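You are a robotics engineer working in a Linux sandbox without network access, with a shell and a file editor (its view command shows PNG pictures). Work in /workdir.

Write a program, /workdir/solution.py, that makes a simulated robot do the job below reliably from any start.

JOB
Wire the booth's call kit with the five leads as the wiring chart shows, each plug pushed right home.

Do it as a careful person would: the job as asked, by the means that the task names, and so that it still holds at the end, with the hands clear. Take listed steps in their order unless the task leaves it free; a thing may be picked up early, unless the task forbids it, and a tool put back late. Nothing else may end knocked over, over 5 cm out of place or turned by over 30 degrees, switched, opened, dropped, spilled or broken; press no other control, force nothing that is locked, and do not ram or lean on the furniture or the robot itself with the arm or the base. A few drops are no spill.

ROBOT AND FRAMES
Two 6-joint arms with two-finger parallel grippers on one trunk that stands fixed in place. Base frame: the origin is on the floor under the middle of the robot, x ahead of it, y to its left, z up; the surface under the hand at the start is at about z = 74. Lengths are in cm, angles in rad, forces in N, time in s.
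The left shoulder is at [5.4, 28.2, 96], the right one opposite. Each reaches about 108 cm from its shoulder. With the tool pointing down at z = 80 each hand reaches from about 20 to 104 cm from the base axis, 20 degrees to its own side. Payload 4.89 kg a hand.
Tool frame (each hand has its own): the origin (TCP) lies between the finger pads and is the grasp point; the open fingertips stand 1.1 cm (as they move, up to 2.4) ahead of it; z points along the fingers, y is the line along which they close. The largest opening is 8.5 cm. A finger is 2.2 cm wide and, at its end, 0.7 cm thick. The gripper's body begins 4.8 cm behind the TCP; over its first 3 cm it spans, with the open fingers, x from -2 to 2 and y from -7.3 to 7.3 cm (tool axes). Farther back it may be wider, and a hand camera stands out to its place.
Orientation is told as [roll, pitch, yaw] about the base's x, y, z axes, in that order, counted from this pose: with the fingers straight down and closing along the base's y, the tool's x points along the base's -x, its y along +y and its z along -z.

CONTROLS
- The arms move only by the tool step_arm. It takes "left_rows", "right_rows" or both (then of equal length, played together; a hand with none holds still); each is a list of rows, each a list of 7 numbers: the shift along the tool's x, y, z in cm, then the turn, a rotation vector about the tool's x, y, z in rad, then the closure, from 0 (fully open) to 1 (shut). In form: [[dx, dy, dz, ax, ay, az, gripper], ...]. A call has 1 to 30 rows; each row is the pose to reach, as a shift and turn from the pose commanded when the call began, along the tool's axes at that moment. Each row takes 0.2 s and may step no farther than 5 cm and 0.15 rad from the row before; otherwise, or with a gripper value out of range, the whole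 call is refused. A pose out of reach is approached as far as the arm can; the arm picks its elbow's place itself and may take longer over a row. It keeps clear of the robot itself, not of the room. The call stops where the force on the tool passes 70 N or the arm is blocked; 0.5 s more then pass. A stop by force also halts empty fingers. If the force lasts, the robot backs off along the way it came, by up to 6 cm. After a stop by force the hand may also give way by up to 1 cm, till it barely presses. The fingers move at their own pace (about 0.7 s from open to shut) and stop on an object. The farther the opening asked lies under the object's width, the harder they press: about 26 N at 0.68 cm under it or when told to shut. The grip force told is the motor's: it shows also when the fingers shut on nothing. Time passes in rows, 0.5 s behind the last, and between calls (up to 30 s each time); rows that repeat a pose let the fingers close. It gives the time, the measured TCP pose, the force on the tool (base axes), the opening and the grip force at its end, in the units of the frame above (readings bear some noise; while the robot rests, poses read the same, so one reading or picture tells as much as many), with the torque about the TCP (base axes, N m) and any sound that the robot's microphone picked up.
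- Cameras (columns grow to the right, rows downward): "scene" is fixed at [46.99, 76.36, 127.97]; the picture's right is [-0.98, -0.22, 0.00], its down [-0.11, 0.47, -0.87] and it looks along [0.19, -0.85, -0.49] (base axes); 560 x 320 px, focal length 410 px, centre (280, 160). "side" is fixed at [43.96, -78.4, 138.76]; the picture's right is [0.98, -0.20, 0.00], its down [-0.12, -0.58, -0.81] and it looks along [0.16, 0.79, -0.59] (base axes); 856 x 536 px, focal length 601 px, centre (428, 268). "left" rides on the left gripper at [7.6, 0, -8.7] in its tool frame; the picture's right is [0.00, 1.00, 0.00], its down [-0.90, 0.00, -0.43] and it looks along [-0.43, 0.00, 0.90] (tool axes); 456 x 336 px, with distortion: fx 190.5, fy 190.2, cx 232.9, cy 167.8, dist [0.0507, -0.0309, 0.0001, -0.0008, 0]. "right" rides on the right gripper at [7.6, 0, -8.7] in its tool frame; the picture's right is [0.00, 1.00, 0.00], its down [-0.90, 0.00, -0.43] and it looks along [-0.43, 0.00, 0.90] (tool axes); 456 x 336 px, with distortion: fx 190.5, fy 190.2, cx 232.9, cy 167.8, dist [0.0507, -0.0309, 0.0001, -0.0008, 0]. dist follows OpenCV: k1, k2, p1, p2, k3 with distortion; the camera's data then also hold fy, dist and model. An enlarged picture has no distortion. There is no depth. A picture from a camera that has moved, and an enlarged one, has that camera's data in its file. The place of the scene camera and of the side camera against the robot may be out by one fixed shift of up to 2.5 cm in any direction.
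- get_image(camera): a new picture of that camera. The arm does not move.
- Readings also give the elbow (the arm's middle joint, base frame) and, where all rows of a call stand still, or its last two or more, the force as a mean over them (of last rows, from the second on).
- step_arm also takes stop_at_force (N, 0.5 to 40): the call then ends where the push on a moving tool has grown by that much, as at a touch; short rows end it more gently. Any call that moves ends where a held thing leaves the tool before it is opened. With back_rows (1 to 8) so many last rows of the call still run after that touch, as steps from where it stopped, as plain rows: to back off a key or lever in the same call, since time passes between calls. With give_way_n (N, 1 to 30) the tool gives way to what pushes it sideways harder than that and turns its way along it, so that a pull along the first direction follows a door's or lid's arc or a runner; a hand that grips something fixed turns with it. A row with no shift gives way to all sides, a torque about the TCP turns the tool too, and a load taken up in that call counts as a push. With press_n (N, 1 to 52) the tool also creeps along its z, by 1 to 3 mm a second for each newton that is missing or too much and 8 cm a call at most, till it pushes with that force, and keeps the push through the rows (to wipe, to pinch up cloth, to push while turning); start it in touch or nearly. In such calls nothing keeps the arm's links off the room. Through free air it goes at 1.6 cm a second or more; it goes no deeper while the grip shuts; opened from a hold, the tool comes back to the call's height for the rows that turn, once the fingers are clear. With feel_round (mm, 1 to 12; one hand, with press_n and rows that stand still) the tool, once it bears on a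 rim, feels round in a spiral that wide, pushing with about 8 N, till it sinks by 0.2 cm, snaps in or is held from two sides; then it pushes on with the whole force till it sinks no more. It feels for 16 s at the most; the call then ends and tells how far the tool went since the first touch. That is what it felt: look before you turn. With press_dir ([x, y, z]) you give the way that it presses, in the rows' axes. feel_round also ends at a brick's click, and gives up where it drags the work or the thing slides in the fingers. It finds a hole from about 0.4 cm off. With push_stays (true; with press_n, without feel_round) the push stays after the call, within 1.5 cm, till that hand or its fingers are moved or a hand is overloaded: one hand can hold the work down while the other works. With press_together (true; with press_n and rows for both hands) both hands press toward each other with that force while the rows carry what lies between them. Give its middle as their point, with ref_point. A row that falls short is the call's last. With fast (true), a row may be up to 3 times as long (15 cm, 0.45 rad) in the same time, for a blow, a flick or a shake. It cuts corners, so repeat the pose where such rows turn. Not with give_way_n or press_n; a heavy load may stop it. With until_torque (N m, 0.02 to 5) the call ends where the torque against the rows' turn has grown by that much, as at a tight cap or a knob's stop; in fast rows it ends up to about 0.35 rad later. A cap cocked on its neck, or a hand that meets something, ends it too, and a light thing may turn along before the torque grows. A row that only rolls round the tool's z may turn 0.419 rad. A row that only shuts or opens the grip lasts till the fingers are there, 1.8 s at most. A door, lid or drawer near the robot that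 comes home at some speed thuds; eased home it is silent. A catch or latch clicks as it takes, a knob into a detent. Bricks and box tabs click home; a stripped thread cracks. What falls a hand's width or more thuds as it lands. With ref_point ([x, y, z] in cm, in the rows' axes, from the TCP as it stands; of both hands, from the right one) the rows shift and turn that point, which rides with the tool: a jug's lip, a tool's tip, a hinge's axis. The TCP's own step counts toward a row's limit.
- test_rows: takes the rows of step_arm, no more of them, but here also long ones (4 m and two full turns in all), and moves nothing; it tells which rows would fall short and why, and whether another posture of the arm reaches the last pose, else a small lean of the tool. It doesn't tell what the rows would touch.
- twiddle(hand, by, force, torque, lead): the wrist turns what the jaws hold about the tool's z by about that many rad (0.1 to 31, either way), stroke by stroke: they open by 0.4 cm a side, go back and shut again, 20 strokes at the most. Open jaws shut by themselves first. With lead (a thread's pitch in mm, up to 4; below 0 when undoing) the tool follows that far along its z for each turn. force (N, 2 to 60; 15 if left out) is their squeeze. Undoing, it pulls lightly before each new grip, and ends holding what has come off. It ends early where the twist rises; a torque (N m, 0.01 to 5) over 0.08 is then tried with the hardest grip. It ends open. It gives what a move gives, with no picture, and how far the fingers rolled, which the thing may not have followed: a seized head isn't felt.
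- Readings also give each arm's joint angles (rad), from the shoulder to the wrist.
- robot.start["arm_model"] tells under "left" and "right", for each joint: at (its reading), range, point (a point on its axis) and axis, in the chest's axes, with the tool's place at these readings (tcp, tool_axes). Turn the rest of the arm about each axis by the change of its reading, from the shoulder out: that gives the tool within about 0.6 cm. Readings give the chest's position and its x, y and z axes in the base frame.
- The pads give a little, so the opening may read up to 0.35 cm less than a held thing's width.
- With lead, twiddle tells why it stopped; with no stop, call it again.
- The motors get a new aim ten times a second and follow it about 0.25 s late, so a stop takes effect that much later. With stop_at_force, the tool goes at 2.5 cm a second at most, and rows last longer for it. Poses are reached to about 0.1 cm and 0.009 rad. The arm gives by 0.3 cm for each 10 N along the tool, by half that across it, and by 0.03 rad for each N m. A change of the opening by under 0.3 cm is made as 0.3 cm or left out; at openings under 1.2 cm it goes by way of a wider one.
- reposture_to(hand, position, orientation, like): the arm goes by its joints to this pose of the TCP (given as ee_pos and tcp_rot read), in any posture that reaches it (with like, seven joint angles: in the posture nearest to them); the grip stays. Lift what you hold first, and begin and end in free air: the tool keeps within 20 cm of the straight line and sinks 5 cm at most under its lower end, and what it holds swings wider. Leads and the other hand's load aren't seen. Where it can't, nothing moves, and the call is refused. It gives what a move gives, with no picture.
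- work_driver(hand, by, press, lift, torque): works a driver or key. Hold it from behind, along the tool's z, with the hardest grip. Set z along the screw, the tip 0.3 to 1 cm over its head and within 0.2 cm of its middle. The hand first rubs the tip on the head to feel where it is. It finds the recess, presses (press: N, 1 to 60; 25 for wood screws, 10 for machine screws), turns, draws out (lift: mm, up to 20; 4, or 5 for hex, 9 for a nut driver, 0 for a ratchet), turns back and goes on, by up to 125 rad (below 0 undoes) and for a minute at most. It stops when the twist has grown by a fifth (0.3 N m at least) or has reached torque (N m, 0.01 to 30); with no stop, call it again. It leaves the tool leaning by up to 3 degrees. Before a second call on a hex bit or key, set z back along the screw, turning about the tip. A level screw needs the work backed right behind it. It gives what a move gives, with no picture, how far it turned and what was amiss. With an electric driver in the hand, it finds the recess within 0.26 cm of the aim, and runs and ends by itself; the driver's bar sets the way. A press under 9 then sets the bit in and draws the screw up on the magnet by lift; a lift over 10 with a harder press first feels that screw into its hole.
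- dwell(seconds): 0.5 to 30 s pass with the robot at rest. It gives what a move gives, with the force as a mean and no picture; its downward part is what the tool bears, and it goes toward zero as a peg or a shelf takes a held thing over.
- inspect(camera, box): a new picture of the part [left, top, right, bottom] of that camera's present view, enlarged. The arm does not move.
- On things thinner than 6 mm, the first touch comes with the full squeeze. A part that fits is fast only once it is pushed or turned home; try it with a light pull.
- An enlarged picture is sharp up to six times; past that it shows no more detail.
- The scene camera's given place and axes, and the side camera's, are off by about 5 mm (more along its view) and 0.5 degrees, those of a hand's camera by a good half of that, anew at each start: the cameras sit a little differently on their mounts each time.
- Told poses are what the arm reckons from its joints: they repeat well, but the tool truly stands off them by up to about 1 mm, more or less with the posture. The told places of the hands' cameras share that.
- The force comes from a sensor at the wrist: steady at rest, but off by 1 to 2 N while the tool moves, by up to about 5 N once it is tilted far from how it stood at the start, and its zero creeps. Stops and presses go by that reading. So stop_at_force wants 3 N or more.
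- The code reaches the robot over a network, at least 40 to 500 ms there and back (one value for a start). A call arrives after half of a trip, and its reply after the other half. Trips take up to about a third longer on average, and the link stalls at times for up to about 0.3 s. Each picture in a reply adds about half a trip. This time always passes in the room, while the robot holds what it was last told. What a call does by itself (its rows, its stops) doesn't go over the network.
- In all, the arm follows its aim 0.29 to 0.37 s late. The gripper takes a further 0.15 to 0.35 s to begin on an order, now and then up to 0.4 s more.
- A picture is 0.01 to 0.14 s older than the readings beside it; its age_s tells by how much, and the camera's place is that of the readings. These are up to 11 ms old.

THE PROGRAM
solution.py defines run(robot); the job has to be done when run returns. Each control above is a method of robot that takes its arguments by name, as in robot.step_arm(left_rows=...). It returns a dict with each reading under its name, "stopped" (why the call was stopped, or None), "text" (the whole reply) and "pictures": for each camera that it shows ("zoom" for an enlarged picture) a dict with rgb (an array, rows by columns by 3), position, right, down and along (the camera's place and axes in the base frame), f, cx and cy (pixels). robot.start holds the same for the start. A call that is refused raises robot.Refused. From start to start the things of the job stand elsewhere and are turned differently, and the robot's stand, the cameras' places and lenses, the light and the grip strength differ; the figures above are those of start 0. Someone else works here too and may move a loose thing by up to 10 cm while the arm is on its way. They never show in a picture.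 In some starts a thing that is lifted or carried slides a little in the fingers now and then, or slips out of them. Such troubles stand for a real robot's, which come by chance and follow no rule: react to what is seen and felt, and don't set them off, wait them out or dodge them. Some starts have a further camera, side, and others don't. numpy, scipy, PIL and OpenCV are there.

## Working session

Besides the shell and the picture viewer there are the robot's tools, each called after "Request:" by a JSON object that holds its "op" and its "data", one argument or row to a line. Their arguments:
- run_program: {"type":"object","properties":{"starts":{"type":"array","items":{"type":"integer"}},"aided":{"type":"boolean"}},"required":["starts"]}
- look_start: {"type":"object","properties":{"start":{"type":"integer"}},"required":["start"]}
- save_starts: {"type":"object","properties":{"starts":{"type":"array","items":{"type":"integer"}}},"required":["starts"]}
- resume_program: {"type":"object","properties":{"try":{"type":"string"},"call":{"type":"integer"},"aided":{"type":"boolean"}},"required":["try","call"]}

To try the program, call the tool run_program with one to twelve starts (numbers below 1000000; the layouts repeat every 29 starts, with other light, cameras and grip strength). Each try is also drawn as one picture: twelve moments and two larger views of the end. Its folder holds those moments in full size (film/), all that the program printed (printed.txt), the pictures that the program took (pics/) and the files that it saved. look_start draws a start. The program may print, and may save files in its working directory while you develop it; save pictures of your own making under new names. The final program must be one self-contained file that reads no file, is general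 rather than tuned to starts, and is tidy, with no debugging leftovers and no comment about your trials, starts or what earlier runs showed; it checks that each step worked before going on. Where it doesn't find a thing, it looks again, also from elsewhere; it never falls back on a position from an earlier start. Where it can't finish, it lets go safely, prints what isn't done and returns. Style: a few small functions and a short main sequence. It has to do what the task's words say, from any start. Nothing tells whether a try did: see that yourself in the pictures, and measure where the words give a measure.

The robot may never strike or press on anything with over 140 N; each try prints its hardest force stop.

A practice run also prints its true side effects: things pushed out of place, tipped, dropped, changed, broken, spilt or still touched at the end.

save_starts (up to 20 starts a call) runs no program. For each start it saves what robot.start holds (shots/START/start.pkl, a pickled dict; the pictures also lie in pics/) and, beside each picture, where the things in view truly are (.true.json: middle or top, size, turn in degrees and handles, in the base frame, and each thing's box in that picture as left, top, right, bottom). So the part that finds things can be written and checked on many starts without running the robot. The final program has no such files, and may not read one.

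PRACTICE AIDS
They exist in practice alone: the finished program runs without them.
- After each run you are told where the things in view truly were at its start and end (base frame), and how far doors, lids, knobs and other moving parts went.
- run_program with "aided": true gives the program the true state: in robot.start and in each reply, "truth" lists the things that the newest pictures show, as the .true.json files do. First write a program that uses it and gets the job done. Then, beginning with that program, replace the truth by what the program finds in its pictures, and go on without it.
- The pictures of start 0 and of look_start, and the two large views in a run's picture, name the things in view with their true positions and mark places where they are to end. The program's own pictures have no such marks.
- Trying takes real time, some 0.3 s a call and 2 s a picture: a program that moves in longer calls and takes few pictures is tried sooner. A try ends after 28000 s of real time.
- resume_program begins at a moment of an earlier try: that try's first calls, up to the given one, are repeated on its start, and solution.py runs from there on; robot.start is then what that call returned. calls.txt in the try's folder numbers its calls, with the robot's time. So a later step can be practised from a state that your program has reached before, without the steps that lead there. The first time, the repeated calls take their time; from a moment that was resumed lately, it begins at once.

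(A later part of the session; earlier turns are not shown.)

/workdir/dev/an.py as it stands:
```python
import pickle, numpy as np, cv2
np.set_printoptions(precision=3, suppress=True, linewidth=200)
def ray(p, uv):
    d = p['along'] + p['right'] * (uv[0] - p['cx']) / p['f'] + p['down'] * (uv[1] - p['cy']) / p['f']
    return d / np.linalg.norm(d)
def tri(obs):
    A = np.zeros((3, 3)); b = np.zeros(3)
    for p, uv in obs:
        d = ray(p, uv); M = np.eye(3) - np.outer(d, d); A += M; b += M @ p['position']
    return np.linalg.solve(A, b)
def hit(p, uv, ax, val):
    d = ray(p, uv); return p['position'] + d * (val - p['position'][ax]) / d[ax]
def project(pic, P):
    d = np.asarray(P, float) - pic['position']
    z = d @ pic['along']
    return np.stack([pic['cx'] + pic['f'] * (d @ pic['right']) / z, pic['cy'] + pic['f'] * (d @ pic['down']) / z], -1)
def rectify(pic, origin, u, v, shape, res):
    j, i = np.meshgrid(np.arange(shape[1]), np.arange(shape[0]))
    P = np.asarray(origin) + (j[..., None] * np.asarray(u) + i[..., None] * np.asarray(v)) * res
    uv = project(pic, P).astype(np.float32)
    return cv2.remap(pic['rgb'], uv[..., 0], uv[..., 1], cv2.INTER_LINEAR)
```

```bash
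cd /workdir && ls && ls dev runs | head -80 && cat dev/main.py
```

```text
dev
pics
runs
shots
solution.py
start0
v
dev:
an.py
base0.py
e1.py
e2.py
e3.py
e4.py
e5.py
e6.py
e7.py
main.py
mont.py
t1.py
t2.py
t3.py
t4.py
t5.py
wrap.py

runs:
003_start0
004_start0
005_start0
006_start0
007_start0
008_start30
008_start31
008_start32
008_start34
008_start36
008_start39
008_start43
008_start44
008_start49
008_start53
008_start56
008_start57
009_start31
009_start39
009_start43
009_start44
009_start49
"""Wire the booth's call kit: five leads, ten plugs, each pushed home until it snaps.

The hand cameras find the sockets and the loose plugs. Lengths are in cm, in the base frame.
"""
from collections import Counter, namedtuple

import cv2
import numpy as np
from scipy.optimize import least_squares
from scipy.spatial.transform import Rotation

Lead = namedtuple('Lead', 'width height nose mouth')
Plug = namedtuple('Plug', 'colour centre yaw score')
Grasp = namedtuple('Grasp', 'point yaw lean width')

# Each lead's plug (the body's width and height, the nose's length) and its sockets' mouth.
LEADS = {
    'blue': Lead(1.5, 1.3, 1.3, (1.3, 0.9)),
    'red': Lead(1.2, 1.2, 1.0, (0.65, 0.65)),
    'black': Lead(2.1, 1.2, 0.9, (1.5, 0.56)),
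    'green': Lead(1.7, 1.1, 0.9, (1.31, 0.56)),
    'yellow': Lead(1.1, 1.1, 1.4, (0.45, 0.45)),
}
# The wiring chart, from left to right along the kit, with each socket's distance from the switch.
CHART = [
    ('SUPPLY: OUT', 'red', 12.0), ('SWITCH: LAN', 'blue', 0.0),
    ('HUB: POWER', 'red', -11.6), ('HUB: LAN', 'blue', -16.2),
    ('HUB: SCREEN', 'black', -20.8), ('HUB: USB', 'green', -25.4),
    ('SCREEN: VIDEO', 'black', -36.5), ('SPEAKER: USB', 'green', -47.0),
    ('SPEAKER: MIC', 'yellow', -52.0), ('MIC: OUT', 'yellow', -62.0),
]
TABLE = 74.0          # rough height of the table
SOCKET_RISE = 4.0     # the sockets' height over the table
BODY = 3.0            # length of a plug's body
CABLE = 0.4           # thickness of a cable
BITE = 0.3            # the pads take a plug this far behind its body's middle
LEAN = 0.2            # the fingers lean forward, which keeps the gripper off the devices
FINGERTIP = 2.4       # how far the nearly shut fingertips stand ahead of the TCP
HALF_PAD = 1.1
ROUNDS = 60
X, Y, Z = np.eye(3)
DOWN = np.diag([-1.0, 1.0, -1.0])
# Corners of the nearly shut gripper and of its camera, in the tool frame.
HULL = np.array([(x, side * y, z) for side in (1, -1) for x, y, z in (
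    (-1.4, 3.6, -2), (1.4, 3.6, -2), (-2, 3, -4.8), (-1, 5.5, -4.8), (1, 5.5, -4.8),
    (-1, 6.5, -6.6), (1, 6.5, -6.6), (-3.8, 2, -8), (-7, 2, -12), (10, 2, -8))])


class GiveUp(Exception):
    """The job cannot be carried on."""


# ---------------------------------------------------------------- geometry

def attitude(yaw=0.0, lean=0.0):
    """Tool axes with the fingers down, leaning forward by `lean`, facing `yaw`."""
    return Rotation.from_euler('yz', [-lean, yaw]).as_matrix() @ DOWN


def heading(yaw):
    return np.stack([np.cos(yaw), np.sin(yaw), np.zeros_like(yaw)], -1)


def wrap(angle):
    return (angle + np.pi) % (2 * np.pi) - np.pi


def ramp(value, low, high):
    return np.clip((value - low) / (high - low), 0, 1)


def steps(low, high, step):
    return np.linspace(low, high, max(1, round((high - low) / step)) + 1)


def patch(along, across, step=0.15):
    """Points (along, across) that fill a rectangle."""
    return np.stack(np.meshgrid(steps(*along, step), steps(*across, step)), -1).reshape(-1, 2)


def flanks(along, across, step=0.15):
    """A rectangle of points together with its mirror image on the other side of the axis."""
    points = patch(along, across, step)
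    return np.vstack([points, points * (1, -1)])


def lay(points, centre, yaw):
    """Level points (along, across) placed at one or many centres and yaws."""
    ahead, left = heading(yaw)[..., None, :], heading(yaw + np.pi / 2)[..., None, :]
    return centre[..., None, :] + points[:, :1] * ahead + points[:, 1:] * left


def sheet(origin, down, right, rows, columns):
    """A grid of points: `rows` along the direction `down`, `columns` along `right`."""
    return origin + rows[:, None, None] * down + columns[None, :, None] * right


# ---------------------------------------------------------------- pictures

class View:
    """A hand camera's picture with its pose; `mount` corrects how the camera sits on the hand."""

    def __init__(self, picture, mount):
        self.picture = picture
        self.position, self.axes = self.pose(mount)
        self.light = np.log(cv2.GaussianBlur(picture['rgb'].astype(np.float32), (0, 0), 0.6) + 6)
        self.maps = {}

    def pose(self, mount):
        axes = np.column_stack([self.picture[name] for name in ('right', 'down', 'along')])
        return (self.picture['position'] + axes @ mount[:3],
                axes @ Rotation.from_rotvec(mount[3:]).as_matrix())

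    def project(self, points, mount=None):
        position, axes = (self.position, self.axes) if mount is None else self.pose(mount)
        local = (points - position) @ axes
        return local[..., :2] / local[..., 2:] * self.picture['f'] + (self.picture['cx'], self.picture['cy'])

    def sample(self, image, points, outside=0.0):
        """The image's values where these points in space appear."""
        pixels = self.project(points).astype(np.float32)
        grid = pixels.reshape(-1, pixels.shape[-2], 2)
        values = cv2.remap(image.astype(np.float32, copy=False), grid, None, cv2.INTER_LINEAR, borderValue=outside)
        return values.reshape(pixels.shape[:-1])

    def tints(self):
        """Redness and blueness, which shadows leave nearly unchanged."""
        return self.light[..., 0] - self.light[..., 1], self.light[..., 2] - self.light[..., 1]

    def classify(self, table_tint, distance):
        """Make maps of how much each pixel looks like each lead, and like anything but the table."""
        red, blue = (tint - zero for tint, zero in zip(self.tints(), table_tint))
        grey = self.light.mean(2)
        size = int(3.5 * self.picture['f'] / distance) | 1
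        dark = cv2.morphologyEx(grey, cv2.MORPH_CLOSE, np.ones((size, size))) - grey
        maps = {
            'red': ramp(red, 0.25, 0.45),
            'green': ramp(-red, 0.18, 0.36) * ramp(-blue, -0.15, 0.0),
            'blue': ramp(blue - red, 0.5, 0.75),
            'yellow': ramp(-blue, 0.2, 0.4) * ramp(red, -0.2, -0.05),
        }
        coloured = np.max(list(maps.values()), axis=0)
        maps['black'] = ramp(blue, 0.08, 0.17) * ramp(dark, 0.1, 0.25) * (1 - coloured)
        maps['busy'] = np.maximum.reduce([coloured, maps['black'], ramp(blue, 0.15, 0.25)])
        self.maps = maps
        return self

    def share(self, name, points):
        return self.sample(self.maps[name], points, outside=float(name == 'busy'))


# ---------------------------------------------------------------- the hands

class Hand:
    """One arm, moved to poses in the base frame, with its camera."""

    def __init__(self, robot, side, sounds):
        self.robot, self.side, self.sounds = robot, side, sounds
        self.sign = 1 if side == 'left' else -1
        self.opening = 8.5
        self.mount = np.zeros(6)
        self.table_tint = None
        self.face, self.table = None, TABLE
        self.read(robot.start)
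        self.aim, self.aim_axes = self.position, self.axes
        self.lens = robot.start['pictures'][side]
        self.lens_position = self.axes.T @ (self.lens['position'] - self.position)
        self.lens_axes = self.axes.T @ np.column_stack([self.lens[name] for name in ('right', 'down', 'along')])

    def read(self, reply):
        self.position = np.array(reply[f'{self.side}_ee_pos'], float)
        self.axes = Rotation.from_euler('xyz', reply[f'{self.side}_tcp_rot']).as_matrix() @ DOWN
        self.force = np.array(reply[f'{self.side}_ft_force'], float)
        self.width = reply[f'{self.side}_grip_width']
        self.stopped = reply['stopped']
        self.listen(reply)

    def listen(self, reply):
        for line in reply['text'].splitlines():
            if line.startswith('heard'):
                self.sounds.update(sound for sound in ('snap', 'pop') if sound in line)

    def go(self, position=None, axes=None, opening=None, step=4.5, guard=None):
        """Move straight to a pose, stopping at a force of `guard`; tell whether it was reached."""
        position = self.aim if position is None else np.asarray(position, float)
        axes = self.aim_axes if axes is None else axes
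        self.opening = self.opening if opening is None else opening
        shift = self.aim_axes.T @ (position - self.aim)
        turn = Rotation.from_matrix(self.aim_axes.T @ axes).as_rotvec()
        count = int(np.clip(np.ceil(max(np.linalg.norm(shift) / step, np.linalg.norm(turn) / 0.13)), 1, 30))
        closure = 1 - self.opening / 8.5
        rows = [[*map(float, shift * k / count), *map(float, turn * k / count), closure] for k in range(1, count + 1)]
        options = {'stop_at_force': guard} if guard else {}
        self.read(self.robot.step_arm(**{f'{self.side}_rows': rows}, **options))
        self.aim, self.aim_axes = (self.position, self.axes) if self.stopped else (position, axes)
        return not self.stopped and np.linalg.norm(self.position - position) < 0.5

    def fly(self, position, axes=None, **options):
        """A move through free air, after which the commanded pose is trimmed toward the measured one."""
        arrived = self.go(position, axes, **options)
        trim = 0.3 if arrived else 1.0
        error = Rotation.from_matrix(self.axes @ self.aim_axes.T).as_rotvec()
        self.aim = self.aim + trim * (self.position - self.aim)
        self.aim_axes = Rotation.from_rotvec(trim * error).as_matrix() @ self.aim_axes
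        return arrived

    def spare_reach(self, position, axes):
        wrist = position - 24.2 * axes[:, 2]
        return 91.0 - np.linalg.norm(wrist - (6.0, 42.0 * self.sign, 96.0))

    def photo(self, target, zoom):
        """An enlarged picture, centred as nearly as may be on a point."""
        local = self.lens_axes.T @ (self.axes.T @ (target - self.position) - self.lens_position)
        size = np.array(self.lens['rgb'].shape[1::-1])
        half = size / (2 * zoom)
        middle = np.clip(local[:2] / local[2] * self.lens['f'] + (self.lens['cx'], self.lens['cy']), half, size - half)
        reply = self.robot.inspect(camera=self.side, box=[round(v) for v in (*(middle - half), *(middle + half))])
        self.listen(reply)
        view = View(reply['pictures']['zoom'], self.mount)
        return view.classify(self.table_tint, np.linalg.norm(local)) if self.table_tint else view

    def look_down(self, x, y, height, target, zoom):
        """Bring the camera over (x, y), or as far forward as the arm reaches, and take a picture."""
        position = np.array([x, y, self.table + height]) - DOWN @ self.lens_position
        while self.spare_reach(position, DOWN) < 1 and position[0] > 40:
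            position[0] -= 1
        self.fly(position, DOWN)
        return self.photo(target, zoom)


def make_room(hand, other, *ys):
    """Take the other hand out of the way of work at these y."""
    edge = min(hand.sign * y for y in ys) - 26
    if hand.sign * other.position[1] > edge:
        other.fly([min(other.position[0], 60), hand.sign * edge, max(other.position[2], TABLE + 25)], DOWN)


# ---------------------------------------------------------------- the sockets

class Socket:
    def __init__(self, name, colour, offset):
        self.name, self.colour, self.offset = name, colour, offset
        self.place = {}       # the middle of its mouth, as each hand has measured it
        self.done = False

    @property
    def y(self):
        return np.mean([place[1] for place in self.place.values()])


def find_switch(view):
    """The middle of the blue switch's front at the sockets' height, or None."""
    xs, ys = steps(45, 105, 0.2), steps(-20, 65, 0.2)
    points = sheet(TABLE * Z, X, Y, xs, ys)
    red, blue = view.tints()
    blueness = view.sample(blue - red, points)
    lit = view.sample(view.light.mean(2), points) > np.median(view.light)
    blueness = ramp(blueness - np.median(blueness[lit]), 0.4, 0.7)
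    foot = np.zeros((40, 62), np.float32)
    foot[20:, 10:52], foot[:20, 10:52] = 1, -1
    foot[20:26, :10] = foot[20:26, 52:] = -2
    score = cv2.filter2D(blueness, -1, foot / (20 * 42))
    row, column = np.unravel_index(score.argmax(), score.shape)
    return np.array([xs[row] - 0.8, ys[column], TABLE + SOCKET_RISE]) if score.max() > 0.5 else None


def find_kit(left, right):
    """Look for the switch from one place after another."""
    for x, y in ((48, 24), (52, 10), (44, 38), (58, 24), (50, -5)):
        make_room(left, right, y)
        left.fly([x, y, TABLE + 25], attitude(0, 0.4))
        switch = find_switch(left.photo(left.position, 1))
        if switch is not None:
            return switch
    raise GiveUp('the kit was not found')


def find_mouth(view, guess, mouth, reach):
    """The pixel of the bright-rimmed mouth that lies within `reach` of the guess, or None."""
    pitch, (width, height) = 0.02, mouth
    span = steps(-reach - 0.9, reach + 0.9, pitch)
    front = view.sample(view.light.mean(2), sheet(guess, Z, Y, span, span))
    v, u = np.mgrid[-45:46, -45:46] * pitch
    edge = np.hypot(u, v) - width / 2 if width == height else np.maximum(abs(u) - width / 2, abs(v) - height / 2)
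    rim, hole = np.exp(-((edge - 0.03) / 0.025) ** 2), np.exp(-((edge + 0.06) / 0.04) ** 2)
    u, v = u / width, v / height
    score = 1.0
    for side in (u >= abs(v), -u >= abs(v), v >= abs(u), -v >= abs(u)):
        kernel = rim * side / rim[side].sum() - hole * side / hole[side].sum()
        score = score * np.clip(cv2.filter2D(front, -1, kernel)[45:-45, 45:-45], 0, None) ** 0.25
    if score.max() < 0.25:
        return None
    rows, columns = np.indices(score.shape)
    row, column = np.unravel_index(score.argmax(), score.shape)
    weight = np.clip(score - 0.8 * score.max(), 0, None) * (np.hypot(rows - row, columns - column) < 8)
    up, left = (np.average(span[45:-45][index], weights=weight) for index in (rows, columns))
    return view.project(guess + up * Z + left * Y)


def adjust(sightings, sockets, switch):
    """The camera's mounting and the sockets' places that best explain all sightings."""
    def places(values):
        return {s: switch + values[6:9] + (s.offset + slack) * Y for s, slack in zip(sockets, values[9:])}

    def misfit(values):
        place = places(values)
        errors = [(view.project(place[s], values[:6]) - pixel) / 2.0 for s, view, pixel in sightings]
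        return np.concatenate([*errors, values / spread])

    spread = np.array([0.3] * 3 + [0.006] * 3 + [1.0, 1.0, 0.1] + [0.15] * len(sockets))
    fit = least_squares(misfit, np.zeros(len(spread)), x_scale=spread, loss='soft_l1', f_scale=2)
    return fit.x[:6], places(fit.x)


def survey(hand, other, sockets, switch):
    """Calibrate the hand's camera on one socket, then measure every socket on the hand's side."""
< truncated lines 367-413 >
...end + 2.2), (-half, half), 0.2)))
    score = 0.0
    for weight, points in parts:
        points = lay(points, centres, yaws)
        score = score + weight * (view.share(colour, points) * (points[..., 0] < face)).mean(-1)
    return score / 1.3


def fit_plug(view, colour, centre, face):
    """The plug that fits best near a point, found on ever finer grids."""
    yaw = 0.0
    for along, across, turn in (((1.2, 0.3), (0.6, 0.3), (np.pi, 0.17)), ((0.5, 0.1), (0.3, 0.1), (0.2, 0.04)),
                                ((0.3, 0.05), (0.15, 0.05), (0.08, 0.02))):
        shifts, slides, yaws = (grid.ravel() for grid in np.meshgrid(
            *(steps(-span, span, step) for span, step in (along, across, turn))))
        yaws = yaws + yaw
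        centres = centre + shifts[:, None] * heading(yaws) + slides[:, None] * heading(yaws + np.pi / 2)
        scores = plug_scores(view, colour, centres, yaws, face)
        weight = ramp(scores, scores.max() - 0.015, scores.max()) * (abs(yaws - yaws[scores.argmax()]) < 0.3)
        centre, yaw = np.average(centres, 0, weight), np.average(yaws, 0, weight)
    return Plug(colour, centre, wrap(yaw), scores.max())


def find_plugs(view, colour, hand, xs, ys):
    """All plugs of a colour that lie on this part of the table, the likeliest first."""
    lead = LEADS[colour]
    points = sheet((hand.table + lead.height / 2) * Z, X, Y, steps(*xs, 0.15), steps(*ys, 0.15))
    blob = cv2.GaussianBlur(view.share(colour, points) * (points[..., 0] < hand.face - 0.2), (0, 0), lead.width * 2.5)
    plugs = []
    for _ in range(5):
        peak = points[np.unravel_index(blob.argmax(), blob.shape)]
        if blob.max() < 0.45:
            break
        plug = fit_plug(view, colour, peak, hand.face - 0.2)
        for centre in (peak, plug.centre):
            blob[np.linalg.norm(points - centre, axis=-1) < 1.8] = 0
        if plug.score > 0.5:
            plugs.append(plug)
    return distinct(plugs)


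def distinct(plugs):
    kept = []
    for plug in sorted(plugs, key=lambda plug: -plug.score):
        if all(other.colour != plug.colour or np.linalg.norm(other.centre - plug.centre) > 1.5 for other in kept):
            kept.append(plug)
    return kept


def overview(hands, sockets, attempt):
    """The loose plugs, each with how hemmed in it is; later attempts look from other places."""
    wanted = Counter(s.colour for s in sockets if not s.done)
    middle = (sockets[0].y + sockets[-1].y) / 2
    back, aside, height = ((20, 24, 45), (14, 32, 34), (24, 14, 34), (28, 24, 40))[attempt % 4]
    crowding = {}
    for hand, other in (hands, hands[::-1]):
        y = middle + hand.sign * aside
        make_room(hand, other, y)
        view = hand.look_down(hand.face - back, y, height, np.array([hand.face - 15, y, hand.table]), 2)
        for colour in wanted:
            for plug in find_plugs(view, colour, hand, (hand.face - 34, hand.face - 0.5), (y - 28, y + 28)):
                crowding[id(plug)] = plug, hindrance(view, plug_grasp(plug), colour, hand, sockets)
    plugs = distinct([plug for plug, _ in crowding.values()])
    return [crowding[id(plug)] for colour, count in wanted.items()
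            for plug in [plug for plug in plugs if plug.colour == colour][:count]]


def close_look(hand, plug):
    """The plug seen again from right above it, and that picture."""
    x, y, _ = plug.centre
    view = hand.look_down(min(x - 2, hand.face - 7), y, 30, plug.centre - 2.5 * heading(plug.yaw), 2.5)
    seen = find_plugs(view, plug.colour, hand, (x - 3, min(x + 3, hand.face - 0.5)), (y - 3, y + 3))
    return min(seen, key=lambda other: np.linalg.norm(other.centre - plug.centre), default=None), view


# ---------------------------------------------------------------- grasps

def plug_grasp(plug):
    """The grasp with which a plug can be pushed into its socket."""
    return Grasp(plug.centre - BITE * heading(plug.yaw), plug.yaw, LEAN, LEADS[plug.colour].width)


def grasp_pose(grasp, table):
    """The tool's pose with the fingertips just on the table, either side of the grasp's point."""
    axes = attitude(grasp.yaw, grasp.lean)
    tip = np.array([*grasp.point[:2], table + HALF_PAD * np.sin(grasp.lean)])
    return tip - FINGERTIP * axes[:, 2], axes


def hindrance(view, grasp, colour, hand, sockets):
    """Above 1 where the gripper would meet the kit, else the share of other things under the fingers."""
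    position, axes = grasp_pose(grasp, hand.table)
    hull = position + HULL @ axes.T
    intrusion = max(hull[:, 0] - hand.face + np.where(hull[:, 2] < hand.table + 11.5, 0.2, -2.0))
    for socket in sockets:
        if socket.done:
            gap = np.hypot(max(0, hand.face - 5 - grasp.point[0]), socket.y - grasp.point[1])
            intrusion = max(intrusion, 3.2 + grasp.width / 2 - gap)
    if intrusion > 0:
        return 1 + intrusion
    half, length = grasp.width / 2, (-HALF_PAD - 0.15, HALF_PAD + 0.15)
    beside = view.share('busy', lay(flanks(length, (half + 0.3, half + 1.15), 0.1), grasp.point, grasp.yaw))
    spine = lay(patch((-1.5, 2.0), (-0.1, 0.1), 0.1), grasp.point, grasp.yaw)
    across = sum(view.share(name, spine) for name in LEADS if name not in (colour, 'black'))
    return beside.mean() + 0.5 * across.mean()


def trace_cable(view, plug):
    """Points and forward headings along the plug's cable, a centimetre apart."""
    point, yaw = plug.centre - (BODY / 2 + 1) * heading(plug.yaw), plug.yaw
    point[2] -= 0.2
    turns = steps(-0.4, 0.4, 0.04)
    core, sides = patch((-2.0, -0.2), (-0.1, 0.1), 0.1), flanks((-2.0, -0.2), (0.3, 0.4), 0.1)
    for _ in range(10):
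        fit = [view.share(plug.colour, lay(part, point, yaw + turns)).mean(-1) for part in (core, sides)]
        best = np.argmax(fit[0] - 0.5 * fit[1] - 0.2 * abs(turns))
        if fit[0][best] < 0.3:
            return
        yaw = yaw + turns[best]
        point = point - heading(yaw)
        yield point, wrap(yaw)


def spare_grasps(view, plug):
    """Other places, on the body and along the cable, by which a plug can be moved."""
    for back in (0.3, 1.2, 2.0):
        yield Grasp(plug.centre - back * heading(plug.yaw), plug.yaw, 0.0, LEADS[plug.colour].width)
    for point, yaw in list(trace_cable(view, plug))[1:]:
        yield Grasp(point, yaw, 0.0, CABLE)


def take(hand, grasp):
    """Come down over the grasp and shut; tell whether the fingers hold a thing of the right width."""
    position, axes = grasp_pose(grasp, hand.table)
    if not hand.fly(position + 7 * Z, axes, opening=grasp.width + 0.8):
        return False
    hand.fly(position + 4.5 * Z)
    hand.go(position + 1.2 * Z, step=0.5, guard=5)
    if not hand.stopped:
        hand.go(position + (0.1 if grasp.lean else 0.02) * Z, step=0.2, guard=3.5)
    if hand.position[2] > position[2] + (0.3 if grasp.lean else 0.55):
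        return False
    hand.go(opening=0.0)
    return abs(hand.width - grasp.width) < 0.17 if grasp.lean else hand.width > 0.15


def let_go(hand):
    """Open a little and rise clear of the table and the kit."""
    if hand.opening == 0:
        hand.go(opening=max(hand.width, CABLE) + 0.8)
    hand.go(hand.position + (-0.3, 0, 3), step=1.0)
    hand.fly([min(hand.position[0], hand.face - 5), hand.position[1], max(hand.position[2], hand.table + 20)])


def free_spot(view, plug, hand, near):
    """Where, close to `near`, a plug can be laid down with room for the fingers."""
    spots = sheet(plug.centre[2] * Z, X, Y, steps(hand.face - 24, hand.face - 9, 1), steps(-9, 9, 1) + near[1])
    spots = spots.reshape(-1, 3)
    room = lay(patch((-3.5, 3.5), (-2.6, 2.6), 0.25), spots, np.zeros(len(spots)))
    clutter = (view.share('busy', room) - 0.7 * view.share(plug.colour, room)).mean(-1)
    return spots[np.argmin(clutter + 0.002 * np.linalg.norm(spots - near, axis=1))]


def move_clear(hand, plug, view, sockets):
    """Draw a hemmed-in plug back from under what crosses it and lay it down in the open."""
    options = []
    for grasp in spare_grasps(view, plug):
        turned = grasp if abs(grasp.yaw) < 2.0 else grasp._replace(yaw=wrap(grasp.yaw + np.pi))
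        reach = np.linalg.norm(grasp.point - plug.centre)
        options.append((hindrance(view, turned, plug.colour, hand, sockets) + 0.004 * reach, reach, grasp, turned))
    cost, reach, grasp, turned = min(options, key=lambda option: option[0])
    if cost > 1:
        return
    x, y, _ = plug.centre
    spot = free_spot(hand.look_down(hand.face - 20, y, 36, np.array([hand.face - 15, y, hand.table]), 2),
                     plug, hand, plug.centre - 3 * heading(plug.yaw))
    if take(hand, turned):
        drop = hand.position[2] - grasp_pose(turned, hand.table)[0][2] + 0.1
        hand.go(hand.position - (reach + 3) * heading(grasp.yaw) + 1.5 * Z, step=0.5, guard=6)
        hand.go(hand.position + 4.5 * Z, step=0.5, guard=6)
        yaw = np.clip(turned.yaw - grasp.yaw, -1.6, 1.6)
        position, axes = grasp_pose(Grasp(spot - reach * heading(yaw - turned.yaw + grasp.yaw), yaw, 0.0, 0.0), hand.table)
        hand.go(position + (1, 0, 6), axes, step=0.8, guard=6)
        hand.go([hand.position[0] - 1, hand.position[1], position[2] + drop], step=0.5, guard=4)
    let_go(hand)


# ---------------------------------------------------------------- plugging in

def plug_ends(hand, colour, seat):
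    """Where along the held plug's axis its body is seen to begin and end, or None."""
    lead = LEADS[colour]
    centre = hand.position + hand.axes @ seat
    ahead = hand.axes @ attitude(0, LEAN).T @ X
    view = hand.photo(centre, 4)
    along = steps(-4, 4, 0.02)
    across = steps(0.05 - lead.width / 2, lead.width / 2 - 0.05, 0.02)
    filled = view.share(colour, sheet(centre, ahead, hand.axes[:, 1], along, across)).mean(1)
    body = np.flatnonzero(filled > 0.8)
    return along[body[[0, -1]]] if len(body) > 20 else None


def push_home(hand, home):
    """Push a plug that has entered its socket, a little harder each time, until it snaps."""
    snaps, rest = hand.sounds['snap'], hand.force[0]
    for beyond in steps(0.0, 1.2, 0.15):
        hand.go([home[0] + beyond, hand.aim[1], hand.aim[2]], step=0.15)
        if hand.sounds['snap'] > snaps or hand.stopped or rest - hand.force[0] > 26 or hand.position[0] > home[0] + 0.35:
            break
    hand.go([hand.position[0] - 0.05, hand.aim[1], hand.aim[2]], step=0.3)
    return hand.sounds['snap'] > snaps


def insert(hand, home, nose):
    """Feel for the socket's mouth with the nose, then push the plug home."""
    axes = attitude(0, LEAN)
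    for left, up in ((0, 0), (0, 0.2), (0, -0.2), (0.18, 0), (-0.18, 0), (0, 0.4), (0, -0.4)):
        line = home + (0, left, up)
        hand.fly(line - (nose + 0.6) * X, axes, step=0.6)
        hand.go(line - 0.2 * X, axes, step=0.12, guard=8)
        if hand.width < 0.5:
            return False
        if hand.position[0] > home[0] - nose + 0.27:
            return push_home(hand, home)
        hand.go(hand.position - 0.5 * X, step=0.3)
    return False


def lay_down(hand, height):
    """Take the held plug back from the kit and set it on the table."""
    hand.go([min(hand.position[0], hand.face - 11), *hand.position[1:]], step=0.5, guard=8)
    hand.go([*hand.position[:2], height + 0.1], step=0.5, guard=4)


def connect(hand, plug, socket):
    """Pick a plug up and push it home in the socket; tell whether it snapped in."""
    lead, axes = LEADS[plug.colour], attitude(0, LEAN)
    if not take(hand, plug_grasp(plug)):
        return False
    height = hand.position[2]
    seat = hand.axes.T @ (plug.centre - hand.position)
    seat[1] = 0
    home = socket.place[hand.side] - BODY / 2 * X - axes @ seat
    first = plug_ends(hand, plug.colour, seat)
    hand.go([min(hand.position[0], hand.face - 6), hand.position[1], home[2] + 2.5], step=0.5, guard=6)
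    carried = hand.go(home + (-lead.nose - 5, 0, 2.5), axes, step=0.8, guard=6)
    last = plug_ends(hand, plug.colour, seat)
    if hand.width < lead.width - 0.3:
        return False
    if carried and insert(hand, home, lead.nose):
        return True
    lay_down(hand, height)
    return False


def socket_for(plug, plugs, sockets):
    """The left plug of a lead goes to its left socket, so that the cable isn't twisted."""
    free = [s for s in sockets if s.colour == plug.colour and not s.done]
    mates = [other for other in plugs if other.colour == plug.colour and other is not plug]
    if mates:
        return free[0] if plug.centre[1] > mates[0].centre[1] else free[-1]
    return min(free, key=lambda s: abs(s.y - plug.centre[1]))


def hands_for(hands, plug, socket):
    """The hand that reaches both the plug and the socket best, and the other one."""
    def spare(hand):
        if hand.side not in socket.place:
            return -np.inf
        return min(hand.spare_reach(*grasp_pose(plug_grasp(plug), hand.table)),
                   hand.spare_reach(socket.place[hand.side], attitude(0, LEAN)))
    return sorted(hands, key=spare, reverse=True)


def work_on_next_plug(hands, sockets, seen, setbacks):
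    """Plug in the freest plug nearest to the kit, or else move a hemmed-in one into the open."""
    plug, _ = min(seen, key=lambda item: 30 * (item[1] > 0.04) + 8 * setbacks[item[0].colour] - item[0].centre[0])
    socket = socket_for(plug, [other for other, _ in seen], sockets)
    hand, other = hands_for(hands, plug, socket)
    make_room(hand, other, plug.centre[1], socket.y)
    setbacks[socket.colour] += 1
    plug, view = close_look(hand, plug)
    if plug is None:
        return
    if hindrance(view, plug_grasp(plug), plug.colour, hand, sockets) > 0.03 or abs(plug.yaw) > 1.9:
        move_clear(hand, plug, view, sockets)
        return
    socket.done = connect(hand, plug, socket)
    let_go(hand)
    if socket.done:
        setbacks[socket.colour] = 0


def wire(hands, sockets):
    setbacks, misses = Counter(), 0
    for _ in range(ROUNDS):
        if all(s.done for s in sockets):
            return
        seen = overview(hands, sockets, misses)
        misses = 0 if seen else misses + 1
        if misses > 4:
            raise GiveUp('no more loose plugs were found')
        if seen:
            work_on_next_plug(hands, sockets, seen, setbacks)


def run(robot):
    sounds = Counter()
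    hands = left, right = Hand(robot, 'left', sounds), Hand(robot, 'right', sounds)
    sockets = [Socket(*entry) for entry in CHART]
    try:
        switch = find_kit(left, right)
        for hand, other, y in ((left, right, switch[1]), (right, left, switch[1] - 48)):
            survey(hand, other, sockets, switch)
            learn_table_tint(hand, y)
        wire(hands, sockets)
    except (GiveUp, robot.Refused) as reason:
        print('Stopped:', reason)
    missing = [f'{s.colour} plug in {s.name}' for s in sockets if not s.done]
    print('Not done: ' + '; '.join(missing) if missing else 'All ten plugs are home.')
```

```bash
cd /workdir && cat dev/wrap.py && cat dev/t5.py && cat dev/mont.py && cat dev/t4.py | head -50
```

```text
# ======== development logging
import pickle as _pk, time as _time, inspect as _insp
np.set_printoptions(precision=2, suppress=True, linewidth=200)
_LOG, _N, _T0, _CALLS = [], [0], [0.0], [0]
_FILE = open('trace.txt', 'w')
def _p(*a):
    print(f'[{_CALLS[0]} {_T0[0]:.0f}s]', *a, file=_FILE, flush=True)
def _short(v):
    if isinstance(v, Plug): return f'{v.colour}({v.centre[0]:.2f},{v.centre[1]:.2f},{np.degrees(v.yaw):.0f};{v.score:.2f})'
    if isinstance(v, Grasp): return f'G({v.point[0]:.1f},{v.point[1]:.1f},{np.degrees(v.yaw):.0f},l{v.lean},w{v.width})'
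    if isinstance(v, Hand): return v.side
    if isinstance(v, Socket): return v.name
    if isinstance(v, View): return f'#{getattr(v, "n", "")}'
    if isinstance(v, (float, np.floating)): return f'{v:.3f}'
    if isinstance(v, (list, tuple)):
        return '' if len(v) == 10 and isinstance(v[0], Socket) else '[' + ' '.join(map(_short, v)) + ']'
    return str(v)
def _trace(name, args=True):
    if name not in globals(): return
    f = globals()[name]
    def g(*a, **k):
        if args == 2: _p('>', name, *map(_short, a))
        r = f(*a, **k)
        if name == 'hindrance' and _insp.stack()[1].function in ('overview', 'move_clear', '<listcomp>'): return r
        _p(name, *(map(_short, a) if args == 1 else ()), '->', _short(r))
        return r
    globals()[name] = g
for _n in ('overview', 'find_kit'): _trace(_n, 0)
for _n in ('close_look', 'hindrance', 'free_spot', 'plug_ends', 'plug_gap', 'take', 'push_home', 'insert'): _trace(_n, 1)
for _n in ('connect', 'move_clear', 'lay_down', 'check_sockets', 'push_again', 'roll_flat'): _trace(_n, 2)
_photo = Hand.photo
def _ph(self, target, zoom):
    v = _photo(self, target, zoom)
    st = [s.function for s in _insp.stack()[1:5]]
    who = next(s for s in st if s not in ('look_down', 'g', '<genexpr>'))
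    v.n = _N[0]; _N[0] += 1
    cv2.imwrite(f'{v.n:03d}_{who}.png', v.picture['rgb'][..., ::-1])
    _LOG.append(dict(n=v.n, who=who, side=self.side, pic={k: x for k, x in v.picture.items() if k != 'rgb'}, mount=self.mount.copy(), tint=self.table_tint, face=self.face, table=self.table, target=np.array(target), tcp=self.position, axes=self.axes, width=self.width, truth=_TRUTH[0], call=_CALLS[0]))
    if who == 'plug_ends' and _TRUTH[0]:
        t = min((t for t in _TRUTH[0] if 'plug' in t['name']), key=lambda t: np.linalg.norm(t['centre'] - target))
        _p('   truth', v.n, t['name'], np.array(t['centre']) - target, t['yaw'] + 90, t['tilt'], t['foot_top_z'])
    if len(_LOG) % 10 == 0: _pk.dump(_LOG, open('log.pkl', 'wb'))
    return v
Hand.photo = _ph
_TRUTH = [None]
class _Proxy:
    def __init__(s, r): s._r = r; s.start = r.start; s.Refused = r.Refused
    def __getattr__(s, name):
        def call(**k):
            r = getattr(s._r, name)(**k)
            _CALLS[0] += 1; _T0[0] = r.get('time_s', _T0[0]); _TRUTH[0] = r.get('truth')
            extra = [l[:110] for l in r['text'].split('\n') if not l.startswith(('left', 'right', 'chest', 'time', 'truth', 'stops so far')) and 'times; it has' not in l and 'by as much as was asked' not in l]
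            if name == 'step_arm':
                side = 'left' if 'left_rows' in k else 'right'
                who = [s.function for s in _insp.stack()[2:5] if s.function not in ('fly', 'g')][0]
                if extra or r['stopped'] or who in ('push_home', 'insert'):
                    _p('     ', who, side[0], r[side + '_ee_pos'], r[side + '_tcp_rot'], 'F', r[side + '_ft_force'], 'w', r[side + '_grip_width'], r[side + '_grip_force'], 'STOP' if r['stopped'] else '', *extra)
            elif any('heard' in l for l in extra): _p('     ', name, *extra)
            return r
        return call
_survey = survey
def survey(hand, other, sockets, switch):
    _survey(hand, other, sockets, switch)
    _p('survey', hand.side, hand.mount[:3], np.degrees(hand.mount[3:]), f'face {hand.face:.2f} table {hand.table:.2f}', np.array([s.place[hand.side][1] - s.offset for s in sockets if hand.side in s.place]))
_run = run
def run(robot):
    t = _time.time()
    try:
        _run(_Proxy(robot))
        for cam in ('side', 'scene'):
            if cam in robot.start['pictures']:
                cv2.imwrite('end.png', robot.get_image(camera=cam)['pictures'][cam]['rgb'][..., ::-1]); break
    finally:
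        _pk.dump(_LOG, open('log.pkl', 'wb'))
        _p('real time', round(_time.time() - t))
import sys, glob, time, pickle; sys.path.insert(0, 'dev')
from main import *
from t4 import truth_of
from types import SimpleNamespace as NS
np.set_printoptions(precision=2, suppress=True, linewidth=200)
for d in sorted(glob.glob('runs/009_*')):
    A = pickle.load(open(d + '/log.pkl', 'rb')); T = truth_of(int(d.split('start')[1]))
    face = round((A['XY'][0] - 76.5) / 5) * 5 + 76.5
    for name, p in A.items():
        if 'top' not in name: continue
        t0 = time.time()
        v = View(p, np.zeros(6)); v.classify([np.median(t) for t in v.tints()], 30)
        h = NS(face=face, table=74.0); y = p['position'][1]; out = []
        for c in LEADS:
            for pl in find_plugs(v, c, h, (face - 30, face - .5), (y - 20, y + 20)):
                t = min((t for t in T if t['name'].startswith(c)), key=lambda t: np.linalg.norm(t['centre'] - pl.centre))
                yaw = np.radians(t['yaw'] + 90); c0 = np.array(t['centre']) + heading(yaw) * (0.5 - LEADS[c].nose / 2)
                out.append(f"{c[:3]}{(pl.centre - c0)[:2]} {np.degrees(wrap(pl.yaw - yaw)):.0f} s{pl.score:.2f} h{hindrance(v, plug_grasp(pl), c, h, []):.2f}")
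        print(d[-2:], name, *out, f'{time.time() - t0:.1f}s')
for d in sorted(glob.glob('runs/008_*')):
    A = pickle.load(open(d + '/log.pkl', 'rb')); print(find_switch(View(A['o_left'], np.zeros(6))), end=' ')
import sys
from PIL import Image, ImageDraw
def mont(files, out, cols=3, scale=1.0):
    ims = [Image.open(f).convert('RGB') for f in files]
    w = int(max(i.width for i in ims) * scale); h = int(max(i.height for i in ims) * scale)
    M = Image.new('RGB', (w * cols, h * ((len(ims) + cols - 1) // cols)))
    for k, (i, f) in enumerate(zip(ims, files)):
        i = i.resize((int(i.width * scale), int(i.height * scale)), Image.LANCZOS)
        ImageDraw.Draw(i).text((3, 3), f.split('/')[-1][:-4], fill=(255, 0, 255))
        M.paste(i, ((k % cols) * w, (k // cols) * h))
    M.save(out)
if __name__ == '__main__':
    mont(sys.argv[4:], sys.argv[1], int(sys.argv[2]), float(sys.argv[3]))
import sys, glob, re; sys.path.insert(0, 'dev')
from an import *
import json
def truth_of(start):
    T = {}
    for f in glob.glob(f'shots/{start % 29}/pics/*.true.json'):
        for t in json.load(open(f))['things']:
            if 'plug' in t['name']: T[(t['name'], tuple(t['centre']))] = t
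    return list(T.values())
if __name__ == '__main__':
  S = {}
  for d in sorted(glob.glob('runs/009_*')):
    A = pickle.load(open(d + '/log.pkl', 'rb')); T = truth_of(int(d.split('start')[1]))
    for name, p in A.items():
        if 'top' not in name: continue
        im = cv2.GaussianBlur(p['rgb'].astype(np.float32), (0, 0), 0.7) + 6
        L = np.log(im); a = L[..., 0] - L[..., 1]; b = L[..., 2] - L[..., 1]; l = L.mean(2)
        a0, b0 = np.median(a), np.median(b)
        a -= a0; b -= b0
        l = l - cv2.morphologyEx(l, cv2.MORPH_CLOSE, cv2.getStructuringElement(cv2.MORPH_ELLIPSE, (45, 45)))
        for t in T:
            yaw = np.radians(t['yaw'] + 90); ax = np.array([np.cos(yaw), np.sin(yaw), 0])
            u, v = project(p, np.array(t['centre']) + [0, 0, 0.4]).astype(int)
            if 10 < u < 446 and 10 < v < 324:
                S.setdefault(t['name'], []).append([np.median(x[v - 2:v + 3, u - 2:u + 3]) for x in (a, b, l)])
        lum = L.mean(2)
        m = (l > -0.15) & (np.arange(334)[:, None] < 310) & (np.arange(456) > 70)
        dark = m & (lum < np.percentile(lum[m], 2))
        print(d[-2:], name, round(a0, 2), round(b0, 2), 'darkest', np.median(a[dark]).round(2), np.median(b[dark]).round(2), np.median(lum[dark] - np.median(lum)).round(2), 'noise', np.std(b[m]).round(3))
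  for k, v in S.items(): print(k, np.min(v, 0), np.median(v, 0), np.max(v, 0))
```

```bash
cd /workdir && sed -n 285,345p dev/main.py; wc -l dev/main.py
```

```text
    rim, hole = np.exp(-((edge - 0.03) / 0.025) ** 2), np.exp(-((edge + 0.06) / 0.04) ** 2)
    u, v = u / width, v / height
    score = 1.0
    for side in (u >= abs(v), -u >= abs(v), v >= abs(u), -v >= abs(u)):
        kernel = rim * side / rim[side].sum() - hole * side / hole[side].sum()
        score = score * np.clip(cv2.filter2D(front, -1, kernel)[45:-45, 45:-45], 0, None) ** 0.25
    if score.max() < 0.25:
        return None
    rows, columns = np.indices(score.shape)
    row, column = np.unravel_index(score.argmax(), score.shape)
    weight = np.clip(score - 0.8 * score.max(), 0, None) * (np.hypot(rows - row, columns - column) < 8)
    up, left = (np.average(span[45:-45][index], weights=weight) for index in (rows, columns))
    return view.project(guess + up * Z + left * Y)


def adjust(sightings, sockets, switch):
    """The camera's mounting and the sockets' places that best explain all sightings."""
    def places(values):
        return {s: switch + values[6:9] + (s.offset + slack) * Y for s, slack in zip(sockets, values[9:])}

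    def misfit(values):
        place = places(values)
        errors = [(view.project(place[s], values[:6]) - pixel) / 2.0 for s, view, pixel in sightings]
        return np.concatenate([*errors, values / spread])

    spread = np.array([0.3] * 3 + [0.006] * 3 + [1.0, 1.0, 0.1] + [0.15] * len(sockets))
    fit = least_squares(misfit, np.zeros(len(spread)), x_scale=spread, loss='soft_l1', f_scale=2)
    return fit.x[:6], places(fit.x)


def survey(hand, other, sockets, switch):
    """Calibrate the hand's camera on one socket, then measure every socket on the hand's side."""
    mine = [s for s in sockets if hand.sign * (switch[1] + s.offset) > -12][::hand.sign]
    key = next(s for s in mine[2:] if s.colour in ('blue', 'green'))
    places = {s: switch + s.offset * Y for s in mine}
    make_room(hand, other, places[mine[-1]][1])
    hand.fly(places[key] + (-14, 0, 16), attitude(0, 0.4))
    sightings = []

    def sight(socket, yaw, lean, back, up):
        nonlocal places
        hand.fly(places[socket] - back * heading(yaw) + up * Z, attitude(yaw, lean))
        view = hand.photo(places[socket], 6)
        pixel = find_mouth(view, places[socket], LEADS[socket.colour].mouth, 1.5 if len(sightings) < 3 else 1.0)
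        if pixel is not None:
            sightings.append((socket, view, pixel))
            hand.mount, places = adjust(sightings, mine, switch)
        return pixel is not None

    stances = ((0, 0.7, 9, 5), (0.6, 0.5, 9, 5), (-0.6, 0.5, 9, 5), (0, 0.3, 14, 10), (0, 0.05, 6, 6))
    if sum(sight(key, *stance) for stance in stances) < 4:
        raise GiveUp(f'the socket {key.name} was not found')
    for socket in mine[::-1]:
        if not any(sight(socket, *stance) for stance in ((0, 0.25, 6, 4), *stances)):
            raise GiveUp(f'the socket {socket.name} was not found')
    for socket in mine:
        socket.place[hand.side] = places[socket]
    hand.face, hand.table = places[key][0], places[key][2] - SOCKET_RISE
    hand.fly(hand.position + (-6, 0, 16))


682 dev/main.py
```

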